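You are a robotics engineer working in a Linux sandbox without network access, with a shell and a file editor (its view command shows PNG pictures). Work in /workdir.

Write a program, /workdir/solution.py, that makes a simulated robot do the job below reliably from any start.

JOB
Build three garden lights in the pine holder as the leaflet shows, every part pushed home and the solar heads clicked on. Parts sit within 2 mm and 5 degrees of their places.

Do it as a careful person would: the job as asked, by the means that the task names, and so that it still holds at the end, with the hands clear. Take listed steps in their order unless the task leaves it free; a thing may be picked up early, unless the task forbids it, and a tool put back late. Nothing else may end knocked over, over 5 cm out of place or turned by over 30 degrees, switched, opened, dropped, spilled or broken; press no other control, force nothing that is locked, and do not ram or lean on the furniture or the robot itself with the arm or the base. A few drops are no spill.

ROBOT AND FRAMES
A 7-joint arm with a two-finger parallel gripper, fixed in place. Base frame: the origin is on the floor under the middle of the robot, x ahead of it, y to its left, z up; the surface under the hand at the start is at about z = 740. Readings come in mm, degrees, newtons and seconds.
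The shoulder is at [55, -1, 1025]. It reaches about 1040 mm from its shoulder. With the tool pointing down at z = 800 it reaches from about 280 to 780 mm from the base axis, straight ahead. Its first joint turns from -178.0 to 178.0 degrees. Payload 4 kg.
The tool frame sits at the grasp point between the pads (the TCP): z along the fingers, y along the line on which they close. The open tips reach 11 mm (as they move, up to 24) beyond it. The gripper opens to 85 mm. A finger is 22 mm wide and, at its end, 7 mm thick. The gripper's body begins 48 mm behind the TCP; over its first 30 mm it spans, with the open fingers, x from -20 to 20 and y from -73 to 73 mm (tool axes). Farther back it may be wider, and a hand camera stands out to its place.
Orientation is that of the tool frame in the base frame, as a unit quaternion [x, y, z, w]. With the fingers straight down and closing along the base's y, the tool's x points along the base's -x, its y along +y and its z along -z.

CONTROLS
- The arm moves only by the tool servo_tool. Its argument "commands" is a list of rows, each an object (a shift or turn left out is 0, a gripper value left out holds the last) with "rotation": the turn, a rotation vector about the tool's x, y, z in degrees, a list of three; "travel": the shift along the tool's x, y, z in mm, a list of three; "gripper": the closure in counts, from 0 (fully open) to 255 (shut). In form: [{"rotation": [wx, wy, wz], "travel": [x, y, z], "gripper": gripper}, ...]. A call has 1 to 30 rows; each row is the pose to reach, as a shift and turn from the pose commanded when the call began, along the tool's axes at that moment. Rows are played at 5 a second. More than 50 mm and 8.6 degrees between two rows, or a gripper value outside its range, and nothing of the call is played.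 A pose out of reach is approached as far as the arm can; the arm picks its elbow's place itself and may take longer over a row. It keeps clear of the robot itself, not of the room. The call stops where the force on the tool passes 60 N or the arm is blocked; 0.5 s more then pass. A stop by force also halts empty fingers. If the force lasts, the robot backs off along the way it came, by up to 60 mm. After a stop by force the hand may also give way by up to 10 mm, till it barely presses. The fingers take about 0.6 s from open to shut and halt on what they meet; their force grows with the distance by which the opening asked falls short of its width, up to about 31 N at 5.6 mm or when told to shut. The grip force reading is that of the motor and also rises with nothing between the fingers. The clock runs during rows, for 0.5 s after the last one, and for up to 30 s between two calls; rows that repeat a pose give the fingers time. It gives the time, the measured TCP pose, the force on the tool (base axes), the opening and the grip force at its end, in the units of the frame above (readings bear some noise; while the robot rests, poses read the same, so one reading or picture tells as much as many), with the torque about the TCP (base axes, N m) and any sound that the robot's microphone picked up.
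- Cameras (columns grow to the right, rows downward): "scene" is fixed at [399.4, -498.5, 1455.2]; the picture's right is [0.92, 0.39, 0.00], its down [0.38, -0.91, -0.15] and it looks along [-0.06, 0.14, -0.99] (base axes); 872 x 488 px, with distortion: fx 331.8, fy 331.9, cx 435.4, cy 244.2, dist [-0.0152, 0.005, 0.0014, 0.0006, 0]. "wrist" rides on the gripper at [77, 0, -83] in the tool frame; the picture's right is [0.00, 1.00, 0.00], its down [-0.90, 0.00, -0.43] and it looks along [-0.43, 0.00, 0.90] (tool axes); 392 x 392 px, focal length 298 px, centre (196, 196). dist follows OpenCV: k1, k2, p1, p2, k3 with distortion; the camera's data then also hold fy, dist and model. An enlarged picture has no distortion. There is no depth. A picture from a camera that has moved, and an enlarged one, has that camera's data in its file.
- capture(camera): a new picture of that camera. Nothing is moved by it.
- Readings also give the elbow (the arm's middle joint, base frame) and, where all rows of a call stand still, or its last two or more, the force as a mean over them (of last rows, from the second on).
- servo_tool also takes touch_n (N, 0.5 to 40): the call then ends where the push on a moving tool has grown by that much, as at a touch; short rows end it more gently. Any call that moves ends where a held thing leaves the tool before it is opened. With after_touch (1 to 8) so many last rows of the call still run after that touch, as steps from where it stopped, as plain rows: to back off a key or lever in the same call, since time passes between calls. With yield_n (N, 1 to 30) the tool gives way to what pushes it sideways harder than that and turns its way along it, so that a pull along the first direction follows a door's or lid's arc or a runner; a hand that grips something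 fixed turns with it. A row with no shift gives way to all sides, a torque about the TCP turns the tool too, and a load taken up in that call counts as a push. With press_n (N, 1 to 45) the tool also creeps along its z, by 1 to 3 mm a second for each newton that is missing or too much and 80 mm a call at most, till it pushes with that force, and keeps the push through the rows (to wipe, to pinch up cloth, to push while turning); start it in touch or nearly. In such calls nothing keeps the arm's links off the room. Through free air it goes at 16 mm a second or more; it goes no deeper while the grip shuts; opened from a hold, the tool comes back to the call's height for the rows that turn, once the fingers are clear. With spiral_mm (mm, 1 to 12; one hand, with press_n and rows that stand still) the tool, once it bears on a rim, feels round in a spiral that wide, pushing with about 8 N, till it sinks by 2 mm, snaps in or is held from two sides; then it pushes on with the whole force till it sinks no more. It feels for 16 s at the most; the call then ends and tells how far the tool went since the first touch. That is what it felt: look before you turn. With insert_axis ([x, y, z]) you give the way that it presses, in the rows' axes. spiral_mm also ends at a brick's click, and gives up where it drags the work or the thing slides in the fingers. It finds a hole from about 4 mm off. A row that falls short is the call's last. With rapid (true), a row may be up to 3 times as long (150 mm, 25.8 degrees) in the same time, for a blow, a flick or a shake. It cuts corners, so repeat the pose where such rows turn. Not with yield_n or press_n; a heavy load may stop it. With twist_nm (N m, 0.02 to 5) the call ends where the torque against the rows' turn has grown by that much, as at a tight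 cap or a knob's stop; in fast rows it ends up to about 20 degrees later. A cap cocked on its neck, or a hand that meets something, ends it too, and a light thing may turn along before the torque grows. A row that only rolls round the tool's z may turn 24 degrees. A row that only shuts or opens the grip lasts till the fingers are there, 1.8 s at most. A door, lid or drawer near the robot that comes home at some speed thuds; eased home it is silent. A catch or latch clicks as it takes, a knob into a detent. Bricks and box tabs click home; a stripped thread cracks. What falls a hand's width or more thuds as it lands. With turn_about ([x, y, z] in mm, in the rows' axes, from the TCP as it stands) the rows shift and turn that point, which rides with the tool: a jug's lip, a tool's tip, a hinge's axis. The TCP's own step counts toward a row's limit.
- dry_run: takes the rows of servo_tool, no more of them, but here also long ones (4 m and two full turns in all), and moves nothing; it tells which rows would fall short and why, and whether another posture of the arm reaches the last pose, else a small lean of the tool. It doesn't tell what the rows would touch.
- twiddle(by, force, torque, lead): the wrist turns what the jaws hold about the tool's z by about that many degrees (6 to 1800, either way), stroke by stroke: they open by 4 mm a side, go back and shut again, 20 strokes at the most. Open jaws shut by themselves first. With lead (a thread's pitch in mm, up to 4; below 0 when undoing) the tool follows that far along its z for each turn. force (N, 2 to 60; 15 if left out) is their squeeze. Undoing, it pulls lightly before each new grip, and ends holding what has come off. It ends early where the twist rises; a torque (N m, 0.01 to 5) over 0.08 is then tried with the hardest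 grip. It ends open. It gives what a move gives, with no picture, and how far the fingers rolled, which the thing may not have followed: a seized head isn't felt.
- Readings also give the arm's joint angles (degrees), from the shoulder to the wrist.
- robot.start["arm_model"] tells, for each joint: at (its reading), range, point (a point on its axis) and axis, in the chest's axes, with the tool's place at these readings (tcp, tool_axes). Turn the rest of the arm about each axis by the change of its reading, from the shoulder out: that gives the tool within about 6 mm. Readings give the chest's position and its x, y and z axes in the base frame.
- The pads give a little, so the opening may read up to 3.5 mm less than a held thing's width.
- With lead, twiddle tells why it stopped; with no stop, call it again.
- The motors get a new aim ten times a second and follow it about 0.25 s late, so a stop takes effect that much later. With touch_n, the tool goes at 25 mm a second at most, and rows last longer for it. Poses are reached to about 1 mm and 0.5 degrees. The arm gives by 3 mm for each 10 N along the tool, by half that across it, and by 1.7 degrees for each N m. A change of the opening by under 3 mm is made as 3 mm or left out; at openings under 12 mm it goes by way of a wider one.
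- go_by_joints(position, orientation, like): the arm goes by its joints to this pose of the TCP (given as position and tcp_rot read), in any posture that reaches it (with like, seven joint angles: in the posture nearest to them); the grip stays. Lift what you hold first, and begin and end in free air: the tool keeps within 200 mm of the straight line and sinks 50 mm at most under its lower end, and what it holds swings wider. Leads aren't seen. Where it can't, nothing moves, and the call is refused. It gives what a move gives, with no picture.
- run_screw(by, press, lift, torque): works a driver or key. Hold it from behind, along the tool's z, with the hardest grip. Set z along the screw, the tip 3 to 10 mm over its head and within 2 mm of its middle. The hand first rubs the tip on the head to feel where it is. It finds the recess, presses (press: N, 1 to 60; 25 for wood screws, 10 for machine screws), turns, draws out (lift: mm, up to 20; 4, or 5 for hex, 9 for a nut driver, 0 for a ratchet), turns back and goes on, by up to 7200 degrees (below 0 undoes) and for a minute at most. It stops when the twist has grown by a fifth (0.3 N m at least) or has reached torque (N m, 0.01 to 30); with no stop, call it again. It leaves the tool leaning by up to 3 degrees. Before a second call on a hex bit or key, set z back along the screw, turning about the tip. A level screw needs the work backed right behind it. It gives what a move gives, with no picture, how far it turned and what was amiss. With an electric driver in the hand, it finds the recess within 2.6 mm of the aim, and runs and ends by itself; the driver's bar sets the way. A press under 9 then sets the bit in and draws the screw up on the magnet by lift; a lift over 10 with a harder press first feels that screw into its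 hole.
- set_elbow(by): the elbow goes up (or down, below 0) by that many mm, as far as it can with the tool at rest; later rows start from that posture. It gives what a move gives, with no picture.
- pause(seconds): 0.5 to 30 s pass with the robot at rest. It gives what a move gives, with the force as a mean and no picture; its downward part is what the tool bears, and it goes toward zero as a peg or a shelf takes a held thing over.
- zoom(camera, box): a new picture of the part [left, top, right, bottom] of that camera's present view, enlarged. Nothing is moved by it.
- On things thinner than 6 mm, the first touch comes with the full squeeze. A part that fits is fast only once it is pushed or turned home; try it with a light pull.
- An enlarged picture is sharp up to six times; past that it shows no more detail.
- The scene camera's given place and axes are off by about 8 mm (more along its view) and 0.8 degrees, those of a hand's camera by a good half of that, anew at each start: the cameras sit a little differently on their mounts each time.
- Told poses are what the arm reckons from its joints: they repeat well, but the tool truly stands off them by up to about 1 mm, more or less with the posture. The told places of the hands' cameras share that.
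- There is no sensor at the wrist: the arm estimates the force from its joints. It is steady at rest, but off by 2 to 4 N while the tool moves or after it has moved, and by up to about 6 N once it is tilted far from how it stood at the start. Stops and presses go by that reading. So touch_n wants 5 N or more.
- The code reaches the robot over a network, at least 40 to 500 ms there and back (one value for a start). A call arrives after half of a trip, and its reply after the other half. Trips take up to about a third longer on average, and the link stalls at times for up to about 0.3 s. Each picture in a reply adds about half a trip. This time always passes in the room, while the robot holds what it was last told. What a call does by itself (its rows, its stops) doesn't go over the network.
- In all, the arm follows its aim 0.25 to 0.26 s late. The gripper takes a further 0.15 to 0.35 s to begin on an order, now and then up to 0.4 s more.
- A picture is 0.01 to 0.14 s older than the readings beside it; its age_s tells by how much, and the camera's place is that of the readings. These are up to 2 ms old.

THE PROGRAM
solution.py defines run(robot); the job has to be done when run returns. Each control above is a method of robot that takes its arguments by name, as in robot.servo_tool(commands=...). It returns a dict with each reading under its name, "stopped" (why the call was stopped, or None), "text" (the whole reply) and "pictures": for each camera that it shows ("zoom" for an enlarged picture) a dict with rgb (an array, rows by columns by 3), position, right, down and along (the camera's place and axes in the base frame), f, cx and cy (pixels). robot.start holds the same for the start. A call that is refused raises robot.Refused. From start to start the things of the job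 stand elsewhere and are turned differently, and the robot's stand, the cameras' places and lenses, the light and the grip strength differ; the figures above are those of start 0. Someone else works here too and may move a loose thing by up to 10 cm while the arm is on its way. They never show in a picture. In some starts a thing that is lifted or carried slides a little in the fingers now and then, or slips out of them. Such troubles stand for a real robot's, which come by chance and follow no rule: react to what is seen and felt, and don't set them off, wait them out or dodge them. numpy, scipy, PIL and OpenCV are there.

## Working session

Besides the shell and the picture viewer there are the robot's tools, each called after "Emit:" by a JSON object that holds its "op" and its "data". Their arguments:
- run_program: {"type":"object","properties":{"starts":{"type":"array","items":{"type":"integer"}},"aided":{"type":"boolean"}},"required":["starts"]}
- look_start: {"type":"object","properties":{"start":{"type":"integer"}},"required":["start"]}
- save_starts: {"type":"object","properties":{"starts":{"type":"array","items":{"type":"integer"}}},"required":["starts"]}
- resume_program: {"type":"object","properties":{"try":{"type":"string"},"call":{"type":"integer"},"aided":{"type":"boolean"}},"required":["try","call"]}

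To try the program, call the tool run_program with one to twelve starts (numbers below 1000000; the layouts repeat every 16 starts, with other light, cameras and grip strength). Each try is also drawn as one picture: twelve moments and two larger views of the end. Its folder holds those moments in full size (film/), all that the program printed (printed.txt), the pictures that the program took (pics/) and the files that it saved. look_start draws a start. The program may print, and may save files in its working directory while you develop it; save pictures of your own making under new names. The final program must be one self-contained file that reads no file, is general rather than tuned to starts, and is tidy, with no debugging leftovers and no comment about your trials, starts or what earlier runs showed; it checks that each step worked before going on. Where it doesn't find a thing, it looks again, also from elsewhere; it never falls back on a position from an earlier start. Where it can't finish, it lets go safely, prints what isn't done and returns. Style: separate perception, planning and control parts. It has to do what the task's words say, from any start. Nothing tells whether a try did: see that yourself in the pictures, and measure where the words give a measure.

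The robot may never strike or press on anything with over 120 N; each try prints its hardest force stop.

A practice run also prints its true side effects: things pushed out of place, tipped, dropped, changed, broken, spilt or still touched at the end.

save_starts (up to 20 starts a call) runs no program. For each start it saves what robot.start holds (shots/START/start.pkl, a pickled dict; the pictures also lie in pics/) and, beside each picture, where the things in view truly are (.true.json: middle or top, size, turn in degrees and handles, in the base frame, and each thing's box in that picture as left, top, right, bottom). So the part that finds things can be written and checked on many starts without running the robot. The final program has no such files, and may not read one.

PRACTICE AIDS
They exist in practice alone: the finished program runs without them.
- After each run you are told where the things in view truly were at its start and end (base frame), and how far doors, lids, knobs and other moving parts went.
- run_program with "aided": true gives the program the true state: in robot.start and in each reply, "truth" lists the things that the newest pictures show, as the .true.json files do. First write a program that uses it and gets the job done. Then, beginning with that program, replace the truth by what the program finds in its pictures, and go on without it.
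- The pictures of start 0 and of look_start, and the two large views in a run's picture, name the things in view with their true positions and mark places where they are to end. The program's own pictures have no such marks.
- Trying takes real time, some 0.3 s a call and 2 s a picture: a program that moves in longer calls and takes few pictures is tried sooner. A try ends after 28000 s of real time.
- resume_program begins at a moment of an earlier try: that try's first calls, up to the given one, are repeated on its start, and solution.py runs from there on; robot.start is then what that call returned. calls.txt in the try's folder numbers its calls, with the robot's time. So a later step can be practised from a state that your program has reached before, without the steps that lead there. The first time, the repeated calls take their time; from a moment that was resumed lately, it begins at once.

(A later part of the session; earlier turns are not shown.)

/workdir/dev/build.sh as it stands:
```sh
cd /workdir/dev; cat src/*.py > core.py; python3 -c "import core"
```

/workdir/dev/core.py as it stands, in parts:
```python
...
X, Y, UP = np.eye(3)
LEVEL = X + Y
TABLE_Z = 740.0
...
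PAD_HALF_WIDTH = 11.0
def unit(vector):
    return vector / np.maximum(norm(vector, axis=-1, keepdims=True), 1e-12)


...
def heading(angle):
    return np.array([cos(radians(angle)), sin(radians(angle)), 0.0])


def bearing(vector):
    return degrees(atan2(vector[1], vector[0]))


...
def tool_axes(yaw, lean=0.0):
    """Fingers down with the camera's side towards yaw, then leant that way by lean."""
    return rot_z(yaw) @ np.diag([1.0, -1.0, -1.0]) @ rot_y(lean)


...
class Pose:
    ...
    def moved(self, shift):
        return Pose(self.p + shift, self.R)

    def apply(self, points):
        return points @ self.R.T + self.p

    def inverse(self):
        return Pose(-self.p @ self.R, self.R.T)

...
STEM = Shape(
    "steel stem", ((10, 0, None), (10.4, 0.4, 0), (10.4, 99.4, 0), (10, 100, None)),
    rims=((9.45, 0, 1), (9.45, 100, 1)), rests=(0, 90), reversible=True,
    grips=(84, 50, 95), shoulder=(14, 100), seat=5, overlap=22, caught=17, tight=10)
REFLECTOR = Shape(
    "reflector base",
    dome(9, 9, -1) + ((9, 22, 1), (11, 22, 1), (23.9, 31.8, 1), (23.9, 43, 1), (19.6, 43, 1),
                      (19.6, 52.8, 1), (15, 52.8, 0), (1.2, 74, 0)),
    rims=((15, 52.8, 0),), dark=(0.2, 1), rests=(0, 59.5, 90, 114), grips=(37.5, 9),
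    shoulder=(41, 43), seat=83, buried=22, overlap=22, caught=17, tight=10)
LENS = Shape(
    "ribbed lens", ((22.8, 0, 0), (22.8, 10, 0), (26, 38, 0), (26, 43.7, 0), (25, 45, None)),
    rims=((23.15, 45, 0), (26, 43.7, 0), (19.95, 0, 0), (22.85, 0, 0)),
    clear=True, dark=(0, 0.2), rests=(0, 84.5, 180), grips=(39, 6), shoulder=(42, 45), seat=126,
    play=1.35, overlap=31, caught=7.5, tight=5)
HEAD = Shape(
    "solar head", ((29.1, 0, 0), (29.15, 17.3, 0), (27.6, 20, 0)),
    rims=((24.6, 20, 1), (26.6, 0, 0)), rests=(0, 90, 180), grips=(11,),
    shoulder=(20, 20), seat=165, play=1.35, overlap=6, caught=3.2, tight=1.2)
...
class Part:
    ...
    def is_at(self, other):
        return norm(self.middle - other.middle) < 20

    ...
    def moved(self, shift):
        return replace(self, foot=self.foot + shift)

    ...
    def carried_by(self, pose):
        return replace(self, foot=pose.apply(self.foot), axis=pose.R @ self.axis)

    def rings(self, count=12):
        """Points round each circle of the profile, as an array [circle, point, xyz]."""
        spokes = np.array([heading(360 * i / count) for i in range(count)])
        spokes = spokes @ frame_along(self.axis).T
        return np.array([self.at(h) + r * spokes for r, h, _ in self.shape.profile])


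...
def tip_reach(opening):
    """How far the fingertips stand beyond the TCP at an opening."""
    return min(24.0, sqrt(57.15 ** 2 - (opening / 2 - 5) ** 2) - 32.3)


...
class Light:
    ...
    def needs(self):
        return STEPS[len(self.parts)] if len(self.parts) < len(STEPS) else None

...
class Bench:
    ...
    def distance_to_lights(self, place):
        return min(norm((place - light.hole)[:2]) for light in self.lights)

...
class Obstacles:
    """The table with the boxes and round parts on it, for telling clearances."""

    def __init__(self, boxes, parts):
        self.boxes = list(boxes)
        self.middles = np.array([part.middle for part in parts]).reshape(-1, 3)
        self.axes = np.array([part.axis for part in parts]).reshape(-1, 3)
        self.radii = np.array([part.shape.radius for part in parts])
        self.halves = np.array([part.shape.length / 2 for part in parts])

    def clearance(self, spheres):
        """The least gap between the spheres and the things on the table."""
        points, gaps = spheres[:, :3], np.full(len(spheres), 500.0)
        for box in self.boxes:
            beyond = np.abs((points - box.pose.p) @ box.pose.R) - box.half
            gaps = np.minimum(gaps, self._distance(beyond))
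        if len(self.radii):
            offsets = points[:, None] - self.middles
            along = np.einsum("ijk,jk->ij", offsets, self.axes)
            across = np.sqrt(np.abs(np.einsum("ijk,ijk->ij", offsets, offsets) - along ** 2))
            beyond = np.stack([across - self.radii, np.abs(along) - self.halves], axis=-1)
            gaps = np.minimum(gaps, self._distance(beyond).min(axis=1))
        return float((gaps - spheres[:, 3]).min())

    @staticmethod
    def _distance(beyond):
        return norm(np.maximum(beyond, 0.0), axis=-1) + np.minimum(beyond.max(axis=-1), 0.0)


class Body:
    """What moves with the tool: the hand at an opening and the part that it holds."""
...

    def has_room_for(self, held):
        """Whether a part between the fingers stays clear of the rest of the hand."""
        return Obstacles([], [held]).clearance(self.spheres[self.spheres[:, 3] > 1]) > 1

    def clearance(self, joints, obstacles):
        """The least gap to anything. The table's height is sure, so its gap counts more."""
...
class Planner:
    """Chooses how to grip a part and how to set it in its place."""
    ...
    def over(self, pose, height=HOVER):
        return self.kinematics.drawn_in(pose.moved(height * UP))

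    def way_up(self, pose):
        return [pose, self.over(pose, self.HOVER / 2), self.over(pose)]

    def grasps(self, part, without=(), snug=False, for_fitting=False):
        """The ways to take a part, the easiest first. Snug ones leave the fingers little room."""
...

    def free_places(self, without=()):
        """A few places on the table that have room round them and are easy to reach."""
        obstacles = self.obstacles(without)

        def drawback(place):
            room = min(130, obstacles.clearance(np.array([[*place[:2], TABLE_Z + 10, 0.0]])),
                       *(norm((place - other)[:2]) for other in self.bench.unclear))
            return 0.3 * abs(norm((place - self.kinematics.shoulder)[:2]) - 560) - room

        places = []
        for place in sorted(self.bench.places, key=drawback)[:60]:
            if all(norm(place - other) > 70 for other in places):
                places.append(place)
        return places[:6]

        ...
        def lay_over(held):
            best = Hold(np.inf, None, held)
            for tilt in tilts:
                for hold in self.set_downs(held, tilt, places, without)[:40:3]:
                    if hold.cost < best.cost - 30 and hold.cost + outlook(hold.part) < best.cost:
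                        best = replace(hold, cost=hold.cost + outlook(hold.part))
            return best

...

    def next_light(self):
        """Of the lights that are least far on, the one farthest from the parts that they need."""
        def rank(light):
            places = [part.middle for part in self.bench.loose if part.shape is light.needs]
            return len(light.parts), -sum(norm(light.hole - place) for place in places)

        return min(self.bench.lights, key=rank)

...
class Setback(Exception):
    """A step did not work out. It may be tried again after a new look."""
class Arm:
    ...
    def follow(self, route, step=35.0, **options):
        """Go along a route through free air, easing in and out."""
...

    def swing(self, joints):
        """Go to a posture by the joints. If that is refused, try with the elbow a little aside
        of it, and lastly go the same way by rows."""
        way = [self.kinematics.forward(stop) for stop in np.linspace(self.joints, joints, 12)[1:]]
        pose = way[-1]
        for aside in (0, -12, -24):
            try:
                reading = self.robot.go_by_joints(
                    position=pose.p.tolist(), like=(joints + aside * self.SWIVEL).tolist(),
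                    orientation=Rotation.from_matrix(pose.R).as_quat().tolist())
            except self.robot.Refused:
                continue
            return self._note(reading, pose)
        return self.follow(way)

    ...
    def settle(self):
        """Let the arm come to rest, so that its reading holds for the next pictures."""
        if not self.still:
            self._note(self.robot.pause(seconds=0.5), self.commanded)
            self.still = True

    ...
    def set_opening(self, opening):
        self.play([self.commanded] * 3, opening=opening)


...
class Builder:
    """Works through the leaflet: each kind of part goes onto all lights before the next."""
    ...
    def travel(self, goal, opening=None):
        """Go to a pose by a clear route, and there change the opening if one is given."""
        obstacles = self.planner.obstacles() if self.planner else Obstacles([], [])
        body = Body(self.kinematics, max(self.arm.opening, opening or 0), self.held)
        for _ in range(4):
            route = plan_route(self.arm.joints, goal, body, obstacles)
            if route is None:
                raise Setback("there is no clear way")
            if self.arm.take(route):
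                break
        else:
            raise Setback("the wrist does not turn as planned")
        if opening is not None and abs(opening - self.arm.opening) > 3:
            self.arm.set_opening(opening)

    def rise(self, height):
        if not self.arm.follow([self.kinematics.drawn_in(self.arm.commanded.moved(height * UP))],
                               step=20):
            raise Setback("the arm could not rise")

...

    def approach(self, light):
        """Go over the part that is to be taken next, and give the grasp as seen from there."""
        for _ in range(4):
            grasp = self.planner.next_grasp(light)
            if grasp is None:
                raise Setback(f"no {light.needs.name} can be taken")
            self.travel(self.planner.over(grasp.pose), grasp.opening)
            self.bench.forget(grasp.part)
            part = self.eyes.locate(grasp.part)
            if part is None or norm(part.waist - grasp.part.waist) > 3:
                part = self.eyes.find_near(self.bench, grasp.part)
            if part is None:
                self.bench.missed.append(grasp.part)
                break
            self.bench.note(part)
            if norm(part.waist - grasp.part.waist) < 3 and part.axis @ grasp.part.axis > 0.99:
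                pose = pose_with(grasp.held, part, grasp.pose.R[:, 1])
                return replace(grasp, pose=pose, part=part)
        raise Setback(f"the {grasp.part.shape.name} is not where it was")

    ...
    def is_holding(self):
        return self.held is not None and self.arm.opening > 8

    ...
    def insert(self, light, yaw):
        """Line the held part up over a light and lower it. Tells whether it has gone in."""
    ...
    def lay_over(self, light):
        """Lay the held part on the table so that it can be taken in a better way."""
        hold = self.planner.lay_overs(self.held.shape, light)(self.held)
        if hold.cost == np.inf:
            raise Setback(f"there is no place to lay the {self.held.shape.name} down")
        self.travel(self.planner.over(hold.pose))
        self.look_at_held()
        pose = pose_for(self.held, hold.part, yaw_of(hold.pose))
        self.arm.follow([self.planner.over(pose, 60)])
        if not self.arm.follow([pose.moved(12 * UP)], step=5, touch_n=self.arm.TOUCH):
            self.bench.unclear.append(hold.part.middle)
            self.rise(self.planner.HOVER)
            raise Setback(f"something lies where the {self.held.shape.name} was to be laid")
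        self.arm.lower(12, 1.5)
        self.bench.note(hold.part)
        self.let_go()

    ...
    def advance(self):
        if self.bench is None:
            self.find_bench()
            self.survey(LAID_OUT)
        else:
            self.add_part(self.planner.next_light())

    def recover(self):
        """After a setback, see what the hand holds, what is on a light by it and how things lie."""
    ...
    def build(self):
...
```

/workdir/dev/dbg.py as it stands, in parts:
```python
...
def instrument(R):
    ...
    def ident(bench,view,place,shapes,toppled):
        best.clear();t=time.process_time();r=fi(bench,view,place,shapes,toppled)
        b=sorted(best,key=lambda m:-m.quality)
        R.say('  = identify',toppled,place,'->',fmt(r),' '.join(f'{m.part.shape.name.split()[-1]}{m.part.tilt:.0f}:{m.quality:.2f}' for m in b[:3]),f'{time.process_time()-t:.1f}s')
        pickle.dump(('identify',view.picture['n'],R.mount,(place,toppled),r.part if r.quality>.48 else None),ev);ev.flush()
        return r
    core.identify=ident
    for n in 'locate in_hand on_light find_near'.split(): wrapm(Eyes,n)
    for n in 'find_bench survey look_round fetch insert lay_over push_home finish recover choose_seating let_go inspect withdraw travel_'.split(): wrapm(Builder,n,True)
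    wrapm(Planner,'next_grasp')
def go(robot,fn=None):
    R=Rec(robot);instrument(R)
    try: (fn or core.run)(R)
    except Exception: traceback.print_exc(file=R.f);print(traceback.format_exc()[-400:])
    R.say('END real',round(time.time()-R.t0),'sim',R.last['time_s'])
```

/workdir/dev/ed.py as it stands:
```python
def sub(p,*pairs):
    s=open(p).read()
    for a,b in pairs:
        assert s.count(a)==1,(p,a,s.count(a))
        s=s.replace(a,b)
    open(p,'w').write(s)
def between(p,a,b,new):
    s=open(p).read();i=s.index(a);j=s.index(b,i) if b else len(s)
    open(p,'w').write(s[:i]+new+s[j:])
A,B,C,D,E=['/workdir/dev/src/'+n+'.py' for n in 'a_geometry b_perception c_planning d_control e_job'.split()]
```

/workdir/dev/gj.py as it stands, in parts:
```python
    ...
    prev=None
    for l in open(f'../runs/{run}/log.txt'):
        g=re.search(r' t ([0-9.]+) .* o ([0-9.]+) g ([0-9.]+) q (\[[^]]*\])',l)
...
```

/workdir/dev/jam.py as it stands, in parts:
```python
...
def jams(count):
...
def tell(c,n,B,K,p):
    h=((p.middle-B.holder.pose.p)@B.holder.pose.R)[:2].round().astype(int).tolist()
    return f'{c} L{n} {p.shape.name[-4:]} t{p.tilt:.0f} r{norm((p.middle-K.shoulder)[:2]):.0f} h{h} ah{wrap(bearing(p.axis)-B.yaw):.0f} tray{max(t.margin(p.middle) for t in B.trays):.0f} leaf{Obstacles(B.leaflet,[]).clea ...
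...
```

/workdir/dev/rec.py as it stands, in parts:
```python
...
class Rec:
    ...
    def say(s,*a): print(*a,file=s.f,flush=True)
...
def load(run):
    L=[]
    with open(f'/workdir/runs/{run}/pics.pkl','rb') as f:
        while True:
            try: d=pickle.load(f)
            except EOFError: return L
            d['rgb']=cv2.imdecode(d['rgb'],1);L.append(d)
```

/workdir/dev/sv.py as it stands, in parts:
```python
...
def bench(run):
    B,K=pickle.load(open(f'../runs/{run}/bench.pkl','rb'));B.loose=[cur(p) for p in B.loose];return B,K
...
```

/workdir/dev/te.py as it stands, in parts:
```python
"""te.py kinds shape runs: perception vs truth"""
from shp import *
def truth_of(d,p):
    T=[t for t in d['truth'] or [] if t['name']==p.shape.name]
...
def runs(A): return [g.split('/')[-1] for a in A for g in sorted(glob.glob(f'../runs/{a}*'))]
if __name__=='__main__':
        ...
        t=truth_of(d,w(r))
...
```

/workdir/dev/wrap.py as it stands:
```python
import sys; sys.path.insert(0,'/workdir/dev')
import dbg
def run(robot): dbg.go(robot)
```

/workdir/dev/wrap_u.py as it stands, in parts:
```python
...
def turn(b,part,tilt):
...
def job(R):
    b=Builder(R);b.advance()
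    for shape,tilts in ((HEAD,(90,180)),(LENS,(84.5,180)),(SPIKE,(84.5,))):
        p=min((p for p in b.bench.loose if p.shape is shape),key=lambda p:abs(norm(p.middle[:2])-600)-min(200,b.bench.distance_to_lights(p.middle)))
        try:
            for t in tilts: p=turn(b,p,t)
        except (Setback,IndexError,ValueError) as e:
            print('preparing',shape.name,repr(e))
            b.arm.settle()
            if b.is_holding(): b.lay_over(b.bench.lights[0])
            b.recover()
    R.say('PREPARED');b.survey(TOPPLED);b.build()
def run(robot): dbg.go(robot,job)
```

```bash
cd /workdir/dev; cat > /tmp/e.py <<'E'
import sys; sys.path.insert(0,'/workdir/dev')
from ed import *
sub(C,("""    @staticmethod
    def _distance(beyond):""","""    def room(self, place):
        \"\"\"How far the table is free round a place.\"\"\"
        return self.clearance(np.array([[*place[:2], TABLE_Z + 10, 0.0]]))

    @staticmethod
    def _distance(beyond):"""),
("""    def free_places(self, without=()):
        \"\"\"A few places on the table that have room round them and are easy to reach.\"\"\"
        obstacles = self.obstacles(without)

        def drawback(place):
            room = min(130, obstacles.clearance(np.array([[*place[:2], TABLE_Z + 10, 0.0]])),
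                       *(norm((place - other)[:2]) for other in self.bench.unclear))
            return 0.3 * abs(norm((place - self.kinematics.shoulder)[:2]) - 560) - room

        places = []
        for place in sorted(self.bench.places, key=drawback)[:60]:
""","""    def drawback(self, place, room):
        \"\"\"How hard to reach and how cramped a place on the table is.\"\"\"
        return 0.3 * abs(norm((place - self.kinematics.shoulder)[:2]) - 560) - min(room, 130)

    def free_places(self, without=()):
        \"\"\"A few places on the table that have room round them and are easy to reach.\"\"\"
        obstacles = self.obstacles(without)

        def rank(place):
            gaps = [norm((place - other)[:2]) for other in self.bench.unclear]
            return self.drawback(place, min(gaps + [obstacles.room(place)]))

        places = []
        for place in sorted(self.bench.places, key=rank)[:60]:
"""),
("""    def next_light(self):""","""    def ways_out(self, part):
        \"\"\"The straight shifts that bring a part on the table to a better place; the best first.\"\"\"
        obstacles = self.obstacles([part])
        room = obstacles.room(part.middle)
        ways = {}
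        for yaw in range(0, 360, 5):
            best = self.drawback(part.middle, room) + 10
            for length in range(10, 240, 10):
                place = (part.middle + length * heading(yaw)) * LEVEL
                if obstacles.room(place) < min(room, part.shape.radius) - 3:
                    break
                score = self.drawback(place, obstacles.room(place)) + 0.15 * length
                on_table = norm(self.bench.places - place, axis=1).min() < 45
                if on_table and score < best and length > 30:
                    best, ways[yaw] = score, (score, length)
        return [ways[yaw][1] * heading(yaw) for yaw in sorted(ways, key=ways.get)]

    def stroke(self, part):
        \"\"\"The first and the last pose for pushing a part clear with shut fingers, or None.\"\"\"
        body = Body(self.kinematics, 0)
        everything, others = self.obstacles(), self.obstacles([part])

        def behind(axes, way, side):
            tips = (part.middle + side * np.cross(UP, way)) * LEVEL
            tips[2] = TABLE_Z + 4 + PAD_HALF_WIDTH * abs(axes[2, 0])
            pose = Pose(tips - tip_reach(0) * axes[:, 2], axes)
            while body.gap_to(part.carried_by(pose.inverse())) < 4:
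                pose = pose.moved(-4 * way)
            return pose

        def cost(first, shift):
            poses = [first.moved(share * shift) for share in np.linspace(0, 1, 12)]
            return (body.cost(self.way_up(first), everything)
                    + body.cost(poses + self.way_up(poses[-1]), others))

        for shift in self.ways_out(part) if part.lowest < TABLE_Z + 6 else ():
            yaws = bearing(shift) + np.arange(0, 360, 45)
            firsts = [behind(tool_axes(yaw, lean), unit(shift), side)
                      for side, yaw, lean in product((0, -7, 7), yaws, range(-45, 46, 15))]
            first = min(firsts, key=lambda pose: cost(pose, shift))
            if cost(first, shift) < np.inf:
                return first, first.moved(shift)
        return None

    def next_light(self):"""),
("""    def has_room_for(self, held):
        \"\"\"Whether a part between the fingers stays clear of the rest of the hand.\"\"\"
""","""    def gap_to(self, part):
        \"\"\"The least gap to a part (tool frame).\"\"\"
        return Obstacles([], [part]).clearance(self.spheres)

    def has_room_for(self, held):
        \"\"\"Whether a part between the fingers stays clear of the rest of the hand.\"\"\"
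"""))
E
python3 /tmp/e.py; ./build.sh; cat > jam2.py <<'E'
from jam import *
import os
SEL=[19,73,79,84,87,115,118,135,144,149,156,180,199,200,213,224,268,269,292,321,330,340,349,353,355,399,403,421,452,459,465,468,485]
if len(sys.argv)>2: SEL=eval(sys.argv[2])
def stored():
    if not os.path.exists('jams.pkl'): pickle.dump([x for x in jams(500) if x[0] in SEL],open('jams.pkl','wb'))
    for c,n,B,K,p in pickle.load(open('jams.pkl','rb')):
        B.loose=[cur(q) for q in B.loose]
        for l in B.lights: l.parts=[cur(q) for q in l.parts]
        if c in SEL: yield c,n,B,K,B.loose[-1]
for j,(c,n,B,K,p) in enumerate(stored()):
    if j%2!=int(sys.argv[1]): continue
    P=Planner(K,B);t=time.process_time();s=P.stroke(p);t=time.process_time()-t;o=f'ways{len(P.ways_out(p))}';txt=tell(c,n,B,K,p)
    if s:
        d=s[1].p-s[0].p;q=p.moved(d);B.loose[-1]=q
        o+=f' d{(d@B.holder.pose.R)[:2].round()} {dbg.fmt(s[0]).split("]")[1]} grasps {len(P.grasps(q))}'
    print(txt,'|',o,f'{t:.0f}s',flush=True)
E
export OMP_NUM_THREADS=1 OPENBLAS_NUM_THREADS=1; python3 jam2.py 5; (timeout 500 python3 jam2.py 0 > /tmp/a.txt 2>&1 & timeout 500 python3 jam2.py 1 > /tmp/b.txt 2>&1; wait); sort -n /tmp/a.txt /tmp/b.txt
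```

```text
19 L3 stem t90 r621 h[63, 50] ah169 tray-142 leaf103 | ways28 d[-49.   9.]  yaw-55 lean-15> grasps 0 6s
73 L9 lens t84 r528 h[-151, 54] ah-151 tray-72 leaf273 | ways43 d[45. 78.]  yaw15 lean45> grasps 467 2s
79 L15 head t90 r565 h[47, -61] ah-152 tray-216 leaf77 | ways38 d[159. -14.]  yaw-140 lean30> grasps 113 10s
84 L4 base t114 r539 h[157, -50] ah-131 tray-70 leaf294 | ways43 d[80. -7.]  yaw-95 lean-30> grasps 378 2s
87 L7 stem t90 r826 h[-126, 213] ah170 tray-118 leaf0 | ways35 d[209. -18.]  yaw-50 lean30> grasps 0 6s
115 L3 head t90 r696 h[-38, 134] ah-148 tray-243 leaf1 | ways46 d[116.  31.]  yaw15 lean15> grasps 78 1s
118 L6 lens t0 r623 h[115, 56] ah45 tray-89 leaf174 | ways38 d[-113.   41.]  yaw25 lean-15> grasps 62 12s
135 L7 pike t101 r574 h[-81, -42] ah-14 tray-112 leaf262 | ways38 d[-80.  -7.]  yaw-40 lean30> grasps 0 13s
144 L0 head t90 r502 h[102, 60] ah174 tray-151 leaf257 | ways39 d[-83. 100.]  yaw-95 lean45> grasps 216 4s
149 L5 pike t84 r526 h[222, 48] ah70 tray-20 leaf111 | ways37 d[-10. -39.]  yaw-15 lean0> grasps 0 5s
156 L12 pike t84 r440 h[-117, -71] ah125 tray-109 leaf209 | ways45 d[-25. -43.]  yaw15 lean15> grasps 62 6s
180 L4 base t114 r839 h[-7, 275] ah-160 tray-209 leaf0 | ways29 9s
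199 L7 stem t90 r847 h[-433, 183] ah-159 tray-135 leaf0 | ways29 d[ 74. -52.]  yaw-35 lean45> grasps 0 4s
200 L8 base t114 r631 h[-88, -55] ah-9 tray-116 leaf127 | ways29 d[-79. -14.]  yaw-35 lean-15> grasps 110 9s
213 L5 head t90 r487 h[9, 60] ah1 tray-213 leaf139 | ways39 d[-199.   93.]  yaw-25 lean30> grasps 196 1s
224 L0 head t90 r539 h[-79, 51] ah65 tray-183 leaf297 | ways37 d[-178.   65.]  yaw-65 lean45> grasps 204 1s
268 L12 head t90 r438 h[2, -57] ah-50 tray-204 leaf201 | ways37 d[229. -20.]  yaw-5 lean30> grasps 197 13s
269 L13 base t60 r532 h[-127, 55] ah10 tray-77 leaf297 | ways38 d[-155.   42.]  yaw-60 lean30> grasps 298 2s
292 L4 base t60 r762 h[-132, 188] ah-149 tray-177 leaf0 | ways31 d[230.  -0.]  yaw45 lean15> grasps 161 5s
321 L1 pike t101 r497 h[-240, -73] ah-92 tray-10 leaf175 | ways35 d[21. 77.]  yaw75 lean30> grasps 0 9s
330 L10 head t90 r496 h[100, 59] ah41 tray-94 leaf248 | ways37 d[-208.   97.]  yaw155 lean-15> grasps 153 6s
340 L4 base t60 r630 h[112, 55] ah179 tray-91 leaf184 | ways39 d[-36.  17.]  yaw20 lean-15> grasps 0 12s
349 L13 lens t84 r614 h[-73, -62] ah162 tray-131 leaf197 | ways27 d[145. -39.]  yaw-60 lean-15> grasps 200 5s
353 L1 pike t101 r493 h[-165, -45] ah8 tray-80 leaf191 | ways36 d[-40.  57.]  yaw170 lean0> grasps 5 2s
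355 L3 head t90 r625 h[41, 58] ah-139 tray-164 leaf103 | ways37 d[39.  7.]  yaw-35 lean-15> grasps 0 16s
399 L15 head t90 r559 h[66, -58] ah-44 tray-197 leaf82 | ways24 d[139. -12.]  yaw-50 lean-30> grasps 106 8s
403 L3 stem t90 r632 h[-257, 32] ah89 tray-16 leaf49 | ways32 d[ 18. -68.]  yaw-30 lean15> grasps 88 8s
421 L5 base t114 r715 h[-8, -167] ah-138 tray-196 leaf0 | ways29 12s
452 L4 head t90 r628 h[-77, 60] ah35 tray-204 leaf121 | ways38 d[-140.    0.]  yaw45 lean-15> grasps 85 14s
459 L11 stem t90 r841 h[340, -189] ah-7 tray-98 leaf0 | ways28 6s
465 L1 base t114 r798 h[-7, 285] ah-126 tray-213 leaf1 | ways30 9s
468 L4 pike t101 r607 h[-205, 10] ah-47 tray-68 leaf162 | ways43 d[ 100. -173.]  yaw165 lean-15> grasps 89 1s
485 L5 pike t101 r497 h[92, 50] ah-16 tray-149 leaf137 | ways40 d[89. 16.]  yaw10 lean30> grasps 104 9s
```

```bash
cd /workdir/dev; cat > /tmp/e.py <<'E'
import sys; sys.path.insert(0,'/workdir/dev')
from ed import *
between(C,"    def ways_out(self, part):","    def next_light(self):",'''    def ways_out(self, part):
        """The free straight shifts of a part over the table; those to the best places first."""
        obstacles = self.obstacles([part])
        least = min(obstacles.room(part.middle), part.shape.radius) - 3

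        def is_free(shift):
            way = np.linspace(part.middle, part.middle + shift, 20) * LEVEL
            return (min(map(obstacles.room, way)) > least
                    and np.any(norm(self.bench.places - way[-1], axis=1) < 45))

        def rank(shift):
            room = min(obstacles.room(end + shift) for end in (part.foot, part.middle, part.top))
            return self.drawback(part.middle + shift, room) + 0.2 * norm(shift)

        shifts = [length * heading(yaw) for yaw in range(0, 360, 5) for length in (60, 130, 230)]
        return sorted(filter(is_free, shifts), key=rank) if part.lowest < TABLE_Z + 6 else []

    def stroke(self, part, shift):
        """The first and the last pose for shifting a part with shut fingers, or None."""
        body, way = Body(self.kinematics, 0), unit(shift)
        everything, others = self.obstacles(), self.obstacles([part])
        best, least = None, np.inf
        for side, yaw, lean in product((0, -7, 7), range(0, 360, 45), range(-45, 46, 15)):
            axes = tool_axes(bearing(way) + yaw, lean)
            tips = part.middle + side * np.cross(UP, way)
            tips[2] = TABLE_Z + 4 + PAD_HALF_WIDTH * abs(axes[2, 0])
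            first = Pose(tips - tip_reach(0) * axes[:, 2], axes)
            while body.gap_to(part.carried_by(first.inverse())) < 4:
                first = first.moved(-4 * way)
            cost = body.cost(self.way_up(first), everything) + 3 * abs(side)
            if cost < least:
                poses = [first.moved(share * (shift + 6 * way)) for share in np.linspace(0, 1, 12)]
                cost += body.cost(poses + self.way_up(poses[-1]), others)
                best, least = ((first, poses[-1]), cost) if cost < least else (best, least)
        return best

    def next_stroke(self, light):
        """A stroke that pushes a part for a light to where it can be gripped, or None."""
        for part in self.bench.loose:
            for shift in self.ways_out(part) if part.shape is light.needs else ():
                stroke = self.stroke(part, shift)
                if stroke and self.grasps(part.moved(shift), [part], snug=True):
                    return stroke
        return None

''')
E
python3 /tmp/e.py; ./build.sh; sed -i 's/s=P.stroke(p)/s=P.next_stroke(P.next_light())/; s/len(P.grasps(q))/len(P.grasps(q,snug=True))/' jam2.py; export OMP_NUM_THREADS=1 OPENBLAS_NUM_THREADS=1; (timeout 560 python3 jam2.py 0 > /tmp/a.txt 2>&1 & timeout 560 python3 jam2.py 1 > /tmp/b.txt 2>&1; wait); sort -n /tmp/a.txt /tmp/b.txt | sed -E 's/ tray.*\|//' | awk '/grasps/{n++; t=t" "$NF; next}{print} END{print n,t}'
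```

```text
180 L4 base t114 r839 h[-7, 275] ah-160 ways61 18s
355 L3 head t90 r625 h[41, 58] ah-139 ways76 29s
421 L5 base t114 r715 h[-8, -167] ah-138 ways55 20s
459 L11 stem t90 r841 h[340, -189] ah-7 ways14 4s
465 L1 base t114 r798 h[-7, 285] ah-126 ways64 18s
28  4s 3s 12s 5s 9s 2s 4s 22s 2s 3s 8s 4s 8s 2s 2s 12s 3s 6s 3s 8s 28s 6s 6s 11s 5s 16s 1s 7s
```

```bash
cd /workdir/dev; cat > /tmp/e.py <<'E'
import sys; sys.path.insert(0,'/workdir/dev')
from ed import *
sub(E,("""        \"\"\"Go to a pose by a clear route, and there change the opening if one is given.\"\"\"
        obstacles = self.planner.obstacles() if self.planner else Obstacles([], [])
        body = Body(self.kinematics, max(self.arm.opening, opening or 0), self.held)
""","""        \"\"\"Go to a pose by a clear route. The fingers narrow before it and widen after it.\"\"\"
        if opening is not None and opening < self.arm.opening - 3:
            self.arm.set_opening(opening)
        obstacles = self.planner.obstacles() if self.planner else Obstacles([], [])
        body = Body(self.kinematics, self.arm.opening, self.held)
"""),
("""        if opening is not None and abs(opening - self.arm.opening) > 3:
""","""        if opening is not None and opening > self.arm.opening + 3:
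"""),
("""    def approach(self, light):
""","""    def push_clear(self, light):
        \"\"\"Push a part for a light out of a corner in which it cannot be gripped.\"\"\"
        stroke = self.planner.next_stroke(light)
        if stroke is not None:
            self.travel(self.planner.over(stroke[0]), 0)
            self.arm.feel_along(stroke)
            self.rise(self.planner.HOVER)

    def approach(self, light):
"""),
("""            if grasp is None:
                raise Setback(f"no {light.needs.name} can be taken")
""","""            if grasp is None:
                self.push_clear(light)
                raise Setback(f"no {light.needs.name} could be gripped")
"""),
("""self.arm.follow([pose.moved(12 * UP)], step=5, touch_n=self.arm.TOUCH):""","""self.arm.feel_along([pose.moved(12 * UP)]):"""))
sub(D,("""    def swing(self, joints):
""","""    def feel_along(self, route):
        \"\"\"Go slowly along a route until something is touched. Tells whether the way was free.\"\"\"
        return self.follow(route, step=4, touch_n=self.TOUCH)

    def swing(self, joints):
"""))
E
python3 /tmp/e.py; ./build.sh; grep -n "def tip_reach" -A3 core.py; cat > wrap_s.py <<'E'
"""dev test of the pushing stroke: parts are laid down gently and slid up to the holder first"""
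import sys; sys.path.insert(0,'/workdir/dev')
import dbg,core
from core import *
from wrap_u import turn
def slide(b,p):
    P=b.planner;H=b.bench.holder.pose;h=(p.middle-H.p)@H.R;side=np.sign(h[1])
    ext=(side*((p.middle-p.rings(16).reshape(-1,3))@H.R[:,1])).max();ob=Obstacles(b.bench.trays,[o for o in b.bench.loose if not o.is_at(p)])
    for x in sorted(range(-110,111,20),key=lambda x:abs(x-h[0])):
        shift=(H.apply(np.array([x,side*(34+ext),0]))-p.middle)*LEVEL
        if min(map(ob.room,np.linspace(p.middle,p.middle+shift,20)))<p.shape.radius+10: continue
        s=P.stroke(p,shift)
        if s:
            P.next_stroke=lambda l:s
            try: b.push_clear(None)
            finally: del P.next_stroke
            return b.recover()
    print('no slide for',p.shape.name)
def job(R):
    b=Builder(R);b.advance();b.planner.will_be_hemmed_in=lambda p:False
    for shape,tilts in ((HEAD,()),(LENS,()),(STEM,(90,)),(REFLECTOR,(59.5,))):
        p=min((p for p in b.bench.loose if p.shape is shape),key=lambda p:b.bench.distance_to_lights(p.middle))
        try:
            for t in tilts: p=turn(b,p,t)
            slide(b,p)
        except (Setback,IndexError,ValueError) as e:
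            print('preparing',shape.name,repr(e))
            b.arm.settle()
            if b.is_holding(): b.lay_over(b.bench.lights[0])
            b.recover()
    R.say('PREPARED');b.build()
def run(robot): dbg.go(robot,job)
E
sed -i "s/inspect withdraw travel_/inspect withdraw push_clear/; s/wrapm(Planner,'next_grasp')/wrapm(Planner,'next_grasp');wrapm(Planner,'next_stroke')/" dbg.py; cp wrap_s.py ../solution.py
```

```text
307:def tip_reach(opening):
308-    """How far the fingertips stand beyond the TCP at an opening."""
309-    return min(24.0, sqrt(57.15 ** 2 - (opening / 2 - 5) ** 2) - 32.3)
310-
```

Emit:
{"op": "run_program", "data": {"starts": [90,91,92,93], "aided": true}}

```text
start 90: the program ran to its end; ended at 1605 s after 946 calls; force stops 0; side effects: none; picture: runs/027_start90/film.png
truly, at the start (base frame, mm): ground spike middle [519.0, 367.0, 773.0], turned -84.0 degrees; steel stem middle [659.0, 381.0, 802.0], turned -84.0 degrees; reflector base middle [425.0, -194.0, 777.0], turned 158.0 degrees; ribbed lens middle [727.0, -344.0, 762.0], turned 92.0 degrees; ground spike middle [526.0, 297.0, 773.0], turned -84.0 degrees; steel stem middle [666.0, 311.0, 802.0], turned -84.0 degrees; reflector base middle [444.0, -474.0, 777.0], turned -50.0 degrees; ribbed lens middle [503.0, 35.0, 762.0], turned -34.0 degrees; ground spike middle [533.0, 228.0, 773.0], turned -84.0 degrees; steel stem middle [673.0, 241.0, 802.0], turned -84.0 degrees; reflector base middle [560.0, -273.0, 777.0], turned 55.0 degrees; ribbed lens middle [490.0, -388.0, 762.0], turned -121.0 degrees; solar head middle [528.0, -61.0, 750.0], turned 38.0 degrees; solar head middle [508.0, -177.0, 750.0], turned -175.0 degrees; solar head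 middle [555.0, -516.0, 750.0], turned 113.0 degrees; parts board middle [581.0, 303.0, 756.0], turned -84.0 degrees
truly, at the end (base frame, mm): ground spike middle [605.0, 110.0, 794.0], turned 169.0 degrees; steel stem middle [605.0, 110.0, 870.0], turned -98.0 degrees; reflector base middle [605.0, 110.0, 935.0], turned -156.0 degrees; ribbed lens middle [606.0, -110.0, 963.0], turned 107.0 degrees; ground spike middle [605.0, 1.0, 794.0], turned -148.0 degrees; steel stem middle [605.0, 1.0, 870.0], turned -111.0 degrees; reflector base middle [606.0, -110.0, 935.0], turned -19.0 degrees; ribbed lens middle [605.0, 110.0, 963.0], turned -31.0 degrees; ground spike middle [606.0, -110.0, 794.0], turned -9.0 degrees; steel stem middle [606.0, -110.0, 870.0], turned -127.0 degrees; reflector base middle [605.0, 1.0, 935.0], turned 46.0 degrees; ribbed lens middle [605.0, 1.0, 963.0], turned -75.0 degrees; solar head middle [605.0, 110.0, 990.0], turned 90.0 degrees; solar head middle [605.0, 1.0, 990.0], turned -90.0 degrees; solar head middle [606.0, -110.0, 990.0], turned 90.0 degrees
preparing steel stem ValueError('min() iterable argument is empty')
no slide for reflector base
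The lights are built.

start 91: the program ran to its end; ended at 1628 s after 808 calls; force stops 0; side effects: none; picture: runs/027_start91/film.png
truly, at the start (base frame, mm): ground spike middle [462.0, 560.0, 773.0], turned -88.0 degrees; steel stem middle [602.0, 564.0, 802.0], turned -88.0 degrees; reflector base middle [616.0, 118.0, 777.0], turned 120.0 degrees; ribbed lens middle [383.0, -290.0, 762.0], turned 122.0 degrees; ground spike middle [464.0, 490.0, 773.0], turned -88.0 degrees; steel stem middle [604.0, 494.0, 802.0], turned -88.0 degrees; reflector base middle [761.0, -43.0, 777.0], turned 178.0 degrees; ribbed lens middle [500.0, -205.0, 762.0], turned 95.0 degrees; ground spike middle [466.0, 420.0, 773.0], turned -88.0 degrees; steel stem middle [607.0, 424.0, 802.0], turned -88.0 degrees; reflector base middle [688.0, -163.0, 777.0], turned 86.0 degrees; ribbed lens middle [482.0, -297.0, 762.0], turned 121.0 degrees; solar head middle [525.0, -91.0, 750.0], turned 97.0 degrees; solar head middle [459.0, 11.0, 750.0], turned 161.0 degrees; solar head middle [364.0, -157.0, 750.0], turned -108.0 degrees; dish block middle [600.0, -170.0, 751.0], turned -90.0 degrees
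truly, at the end (base frame, mm): ground spike middle [555.0, 41.0, 794.0], turned 80.0 degrees; steel stem middle [555.0, 260.0, 870.0], turned -103.0 degrees; reflector base middle [555.0, 41.0, 935.0], turned -62.0 degrees; ribbed lens middle [555.0, 260.0, 963.0], turned -163.0 degrees; ground spike middle [555.0, 150.0, 794.0], turned -146.0 degrees; steel stem middle [555.0, 150.0, 870.0], turned -118.0 degrees; reflector base middle [555.0, 150.0, 935.0], turned -167.0 degrees; ribbed lens middle [555.0, 150.0, 963.0], turned 141.0 degrees; steel stem middle [555.0, 41.0, 870.0], turned -133.0 degrees; reflector base middle [555.0, 260.0, 935.0], turned 131.0 degrees; ribbed lens middle [555.0, 41.0, 963.0], turned 151.0 degrees; solar head middle [555.0, 40.0, 990.0], turned 90.0 degrees; solar head middle [555.0, 260.0, 990.0], turned -90.0 degrees; solar head middle [555.0, 150.0, 990.0], turned -90.0 degrees
no slide for ribbed lens
preparing steel stem ValueError('min() iterable argument is empty')
no slide for reflector base
The lights are built.

start 92: the program ran to its end; ended at 1387 s after 838 calls; force stops 0; side effects: none; picture: runs/027_start92/film.png
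truly, at the start (base frame, mm): ground spike middle [476.0, 398.0, 773.0], turned -86.0 degrees; steel stem middle [616.0, 409.0, 802.0], turned -86.0 degrees; reflector base middle [630.0, 31.0, 777.0], turned 164.0 degrees; ribbed lens middle [381.0, -276.0, 762.0], turned -162.0 degrees; ground spike middle [481.0, 328.0, 773.0], turned -86.0 degrees; steel stem middle [621.0, 339.0, 802.0], turned -86.0 degrees; reflector base middle [618.0, -119.0, 777.0], turned 36.0 degrees; ribbed lens middle [747.0, -233.0, 762.0], turned 132.0 degrees; ground spike middle [487.0, 258.0, 773.0], turned -86.0 degrees; steel stem middle [627.0, 269.0, 802.0], turned -86.0 degrees; reflector base middle [477.0, -300.0, 777.0], turned 9.0 degrees; ribbed lens middle [529.0, -434.0, 762.0], turned 82.0 degrees; solar head middle [361.0, -22.0, 750.0], turned -159.0 degrees; solar head middle [426.0, -526.0, 750.0], turned 40.0 degrees; solar head middle [420.0, -136.0, 750.0], turned 90.0 degrees
truly, at the end (base frame, mm): steel stem middle [555.0, 110.0, 870.0], turned -99.0 degrees; reflector base middle [555.0, 110.0, 935.0], turned 179.0 degrees; ribbed lens middle [555.0, 110.0, 963.0], turned -101.0 degrees; steel stem middle [555.0, 1.0, 870.0], turned -110.0 degrees; reflector base middle [555.0, -110.0, 935.0], turned -52.0 degrees; ribbed lens middle [556.0, -110.0, 963.0], turned 131.0 degrees; ground spike middle [555.0, -110.0, 794.0], turned -168.0 degrees; steel stem middle [555.0, -110.0, 870.0], turned -126.0 degrees; reflector base middle [555.0, 1.0, 935.0], turned 42.0 degrees; ribbed lens middle [555.0, 0.0, 964.0], turned 100.0 degrees; solar head middle [556.0, -110.0, 990.0], turned -89.0 degrees; solar head middle [555.0, 0.0, 990.0], turned 90.0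 degrees; solar head middle [555.0, 110.0, 990.0], turned 90.0 degrees
no slide for ribbed lens
preparing steel stem ValueError('min() iterable argument is empty')
no slide for reflector base
The lights are built.

start 93: the program ran to its end; ended at 1638 s after 881 calls; force stops 0; side effects: none; picture: runs/027_start93/film.png
truly, at the start (base frame, mm): ground spike middle [529.0, -71.0, 773.0], turned -137.0 degrees; steel stem middle [624.0, -175.0, 802.0], turned -137.0 degrees; reflector base middle [226.0, -481.0, 777.0], turned 102.0 degrees; ribbed lens middle [-1.0, -727.0, 762.0], turned 107.0 degrees; ground spike middle [477.0, -119.0, 773.0], turned -137.0 degrees; steel stem middle [572.0, -222.0, 802.0], turned -137.0 degrees; reflector base middle [331.0, -734.0, 777.0], turned 46.0 degrees; ribbed lens middle [180.0, -391.0, 762.0], turned 143.0 degrees; ground spike middle [425.0, -166.0, 773.0], turned -137.0 degrees; steel stem middle [520.0, -270.0, 802.0], turned -137.0 degrees; reflector base middle [7.0, -592.0, 777.0], turned -155.0 degrees; ribbed lens middle [326.0, -618.0, 762.0], turned -45.0 degrees; solar head middle [408.0, -568.0, 750.0], turned 68.0 degrees; solar head middle [-126.0, -709.0, 750.0], turned 129.0 degrees; solar head middle [95.0, -453.0, 750.0], turned 108.0 degrees; parts board middle [515.0, -160.0, 756.0], turned -137.0 degrees
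truly, at the end (base frame, mm): ground spike middle [244.0, -541.0, 794.0], turned 45.0 degrees; steel stem middle [244.0, -541.0, 870.0], turned 161.0 degrees; reflector base middle [400.0, -385.0, 935.0], turned -124.0 degrees; ribbed lens middle [244.0, -541.0, 963.0], turned 122.0 degrees; ground spike middle [321.0, -463.0, 794.0], turned 62.0 degrees; steel stem middle [321.0, -463.0, 870.0], turned -164.0 degrees; reflector base middle [244.0, -541.0, 935.0], turned 31.0 degrees; ribbed lens middle [321.0, -463.0, 963.0], turned 162.0 degrees; ground spike middle [400.0, -385.0, 794.0], turned 12.0 degrees; steel stem middle [400.0, -385.0, 870.0], turned -170.0 degrees; reflector base middle [321.0, -463.0, 935.0], turned -121.0 degrees; ribbed lens middle [400.0, -385.0, 964.0], turned 1.0 degrees; solar head middle [400.0, -385.0, 990.0], turned 44.0 degrees; solar head middle [244.0, -541.0, 990.0], turned -135.0 degrees; solar head middle [321.0, -463.0, 990.0], turned -135.0 degrees
preparing steel stem ValueError('min() iterable argument is empty')
The lights are built.
```

```bash
cd /workdir/dev; cat > pv.py <<'E'
from te import *
import re
for run in runs(sys.argv[1:]):
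    L=open(f'../runs/{run}/log.txt').read().split('\n');P=load(run);print(run)
    for i,l in enumerate(L):
        if 'PREPARED' in l: print(' PREPARED')
        if l.startswith('>> push_clear'):
            j=next(j for j in range(i,len(L)) if L[j].startswith('>> recover'))
            T=[x for x in L[i:j] if 'touch' in x]
            if not T: print('  none');continue
            n=int(T[0].split()[0][1:]);last=re.sub(r'.* t [0-9.]+ ','',T[-1]);last=re.sub(r' o .*\] ',' ',last)
            pos=np.array(eval(last[:last.index(']')+1]))
            d=next(d for d in P if d['n']>n);t=min(d['truth'],key=lambda t:norm((t['centre']-pos)[:2]))
            print('  ',n,len(T),last[:110],t['name'],t['centre'],t.get('tilt'))
E
python3 pv.py 027
```

```text
027_start90
   61 1 [506.6, -54.1, 770.3] F [-0.7, -0.3, 1.0]   solar head [545.0, -72.0, 750.0] 0
   74 2 [490.9, 37.1, 769.1] F [-1.7, 1.1, 4.0]   ribbed lens [531.0, 33.0, 762.0] 0
 PREPARED
027_start91
   66 2 [460.8, 12.8, 768.0] F [-1.2, -0.6, 1.3]   solar head [491.0, 39.0, 750.0] 0
 PREPARED
027_start92
   67 2 [452.1, -124.2, 768.1] F [-1.1, 0.0, -0.8]   solar head [489.0, -108.0, 750.0] 0
 PREPARED
027_start93
   62 2 [401.4, -561.7, 768.7] F [1.1, -0.1, 1.2] stopped in row 7: the force on the tool changed by as much a  solar head [374.0, -530.0, 750.0] 0
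   78 2 [321.6, -614.6, 769.9] F [3.3, 0.9, -0.2]   ribbed lens [291.0, -587.0, 762.0] 0
   198 2 [161.2, -522.0, 768.5] F [-1.1, -0.1, -1.0]   reflector base [175.0, -590.0, 763.0] 59
 PREPARED
```

```bash
cd /workdir/dev; cp core.py keep/core_027.py; cp wrap.py ../solution.py
```

```text
(no output)
```

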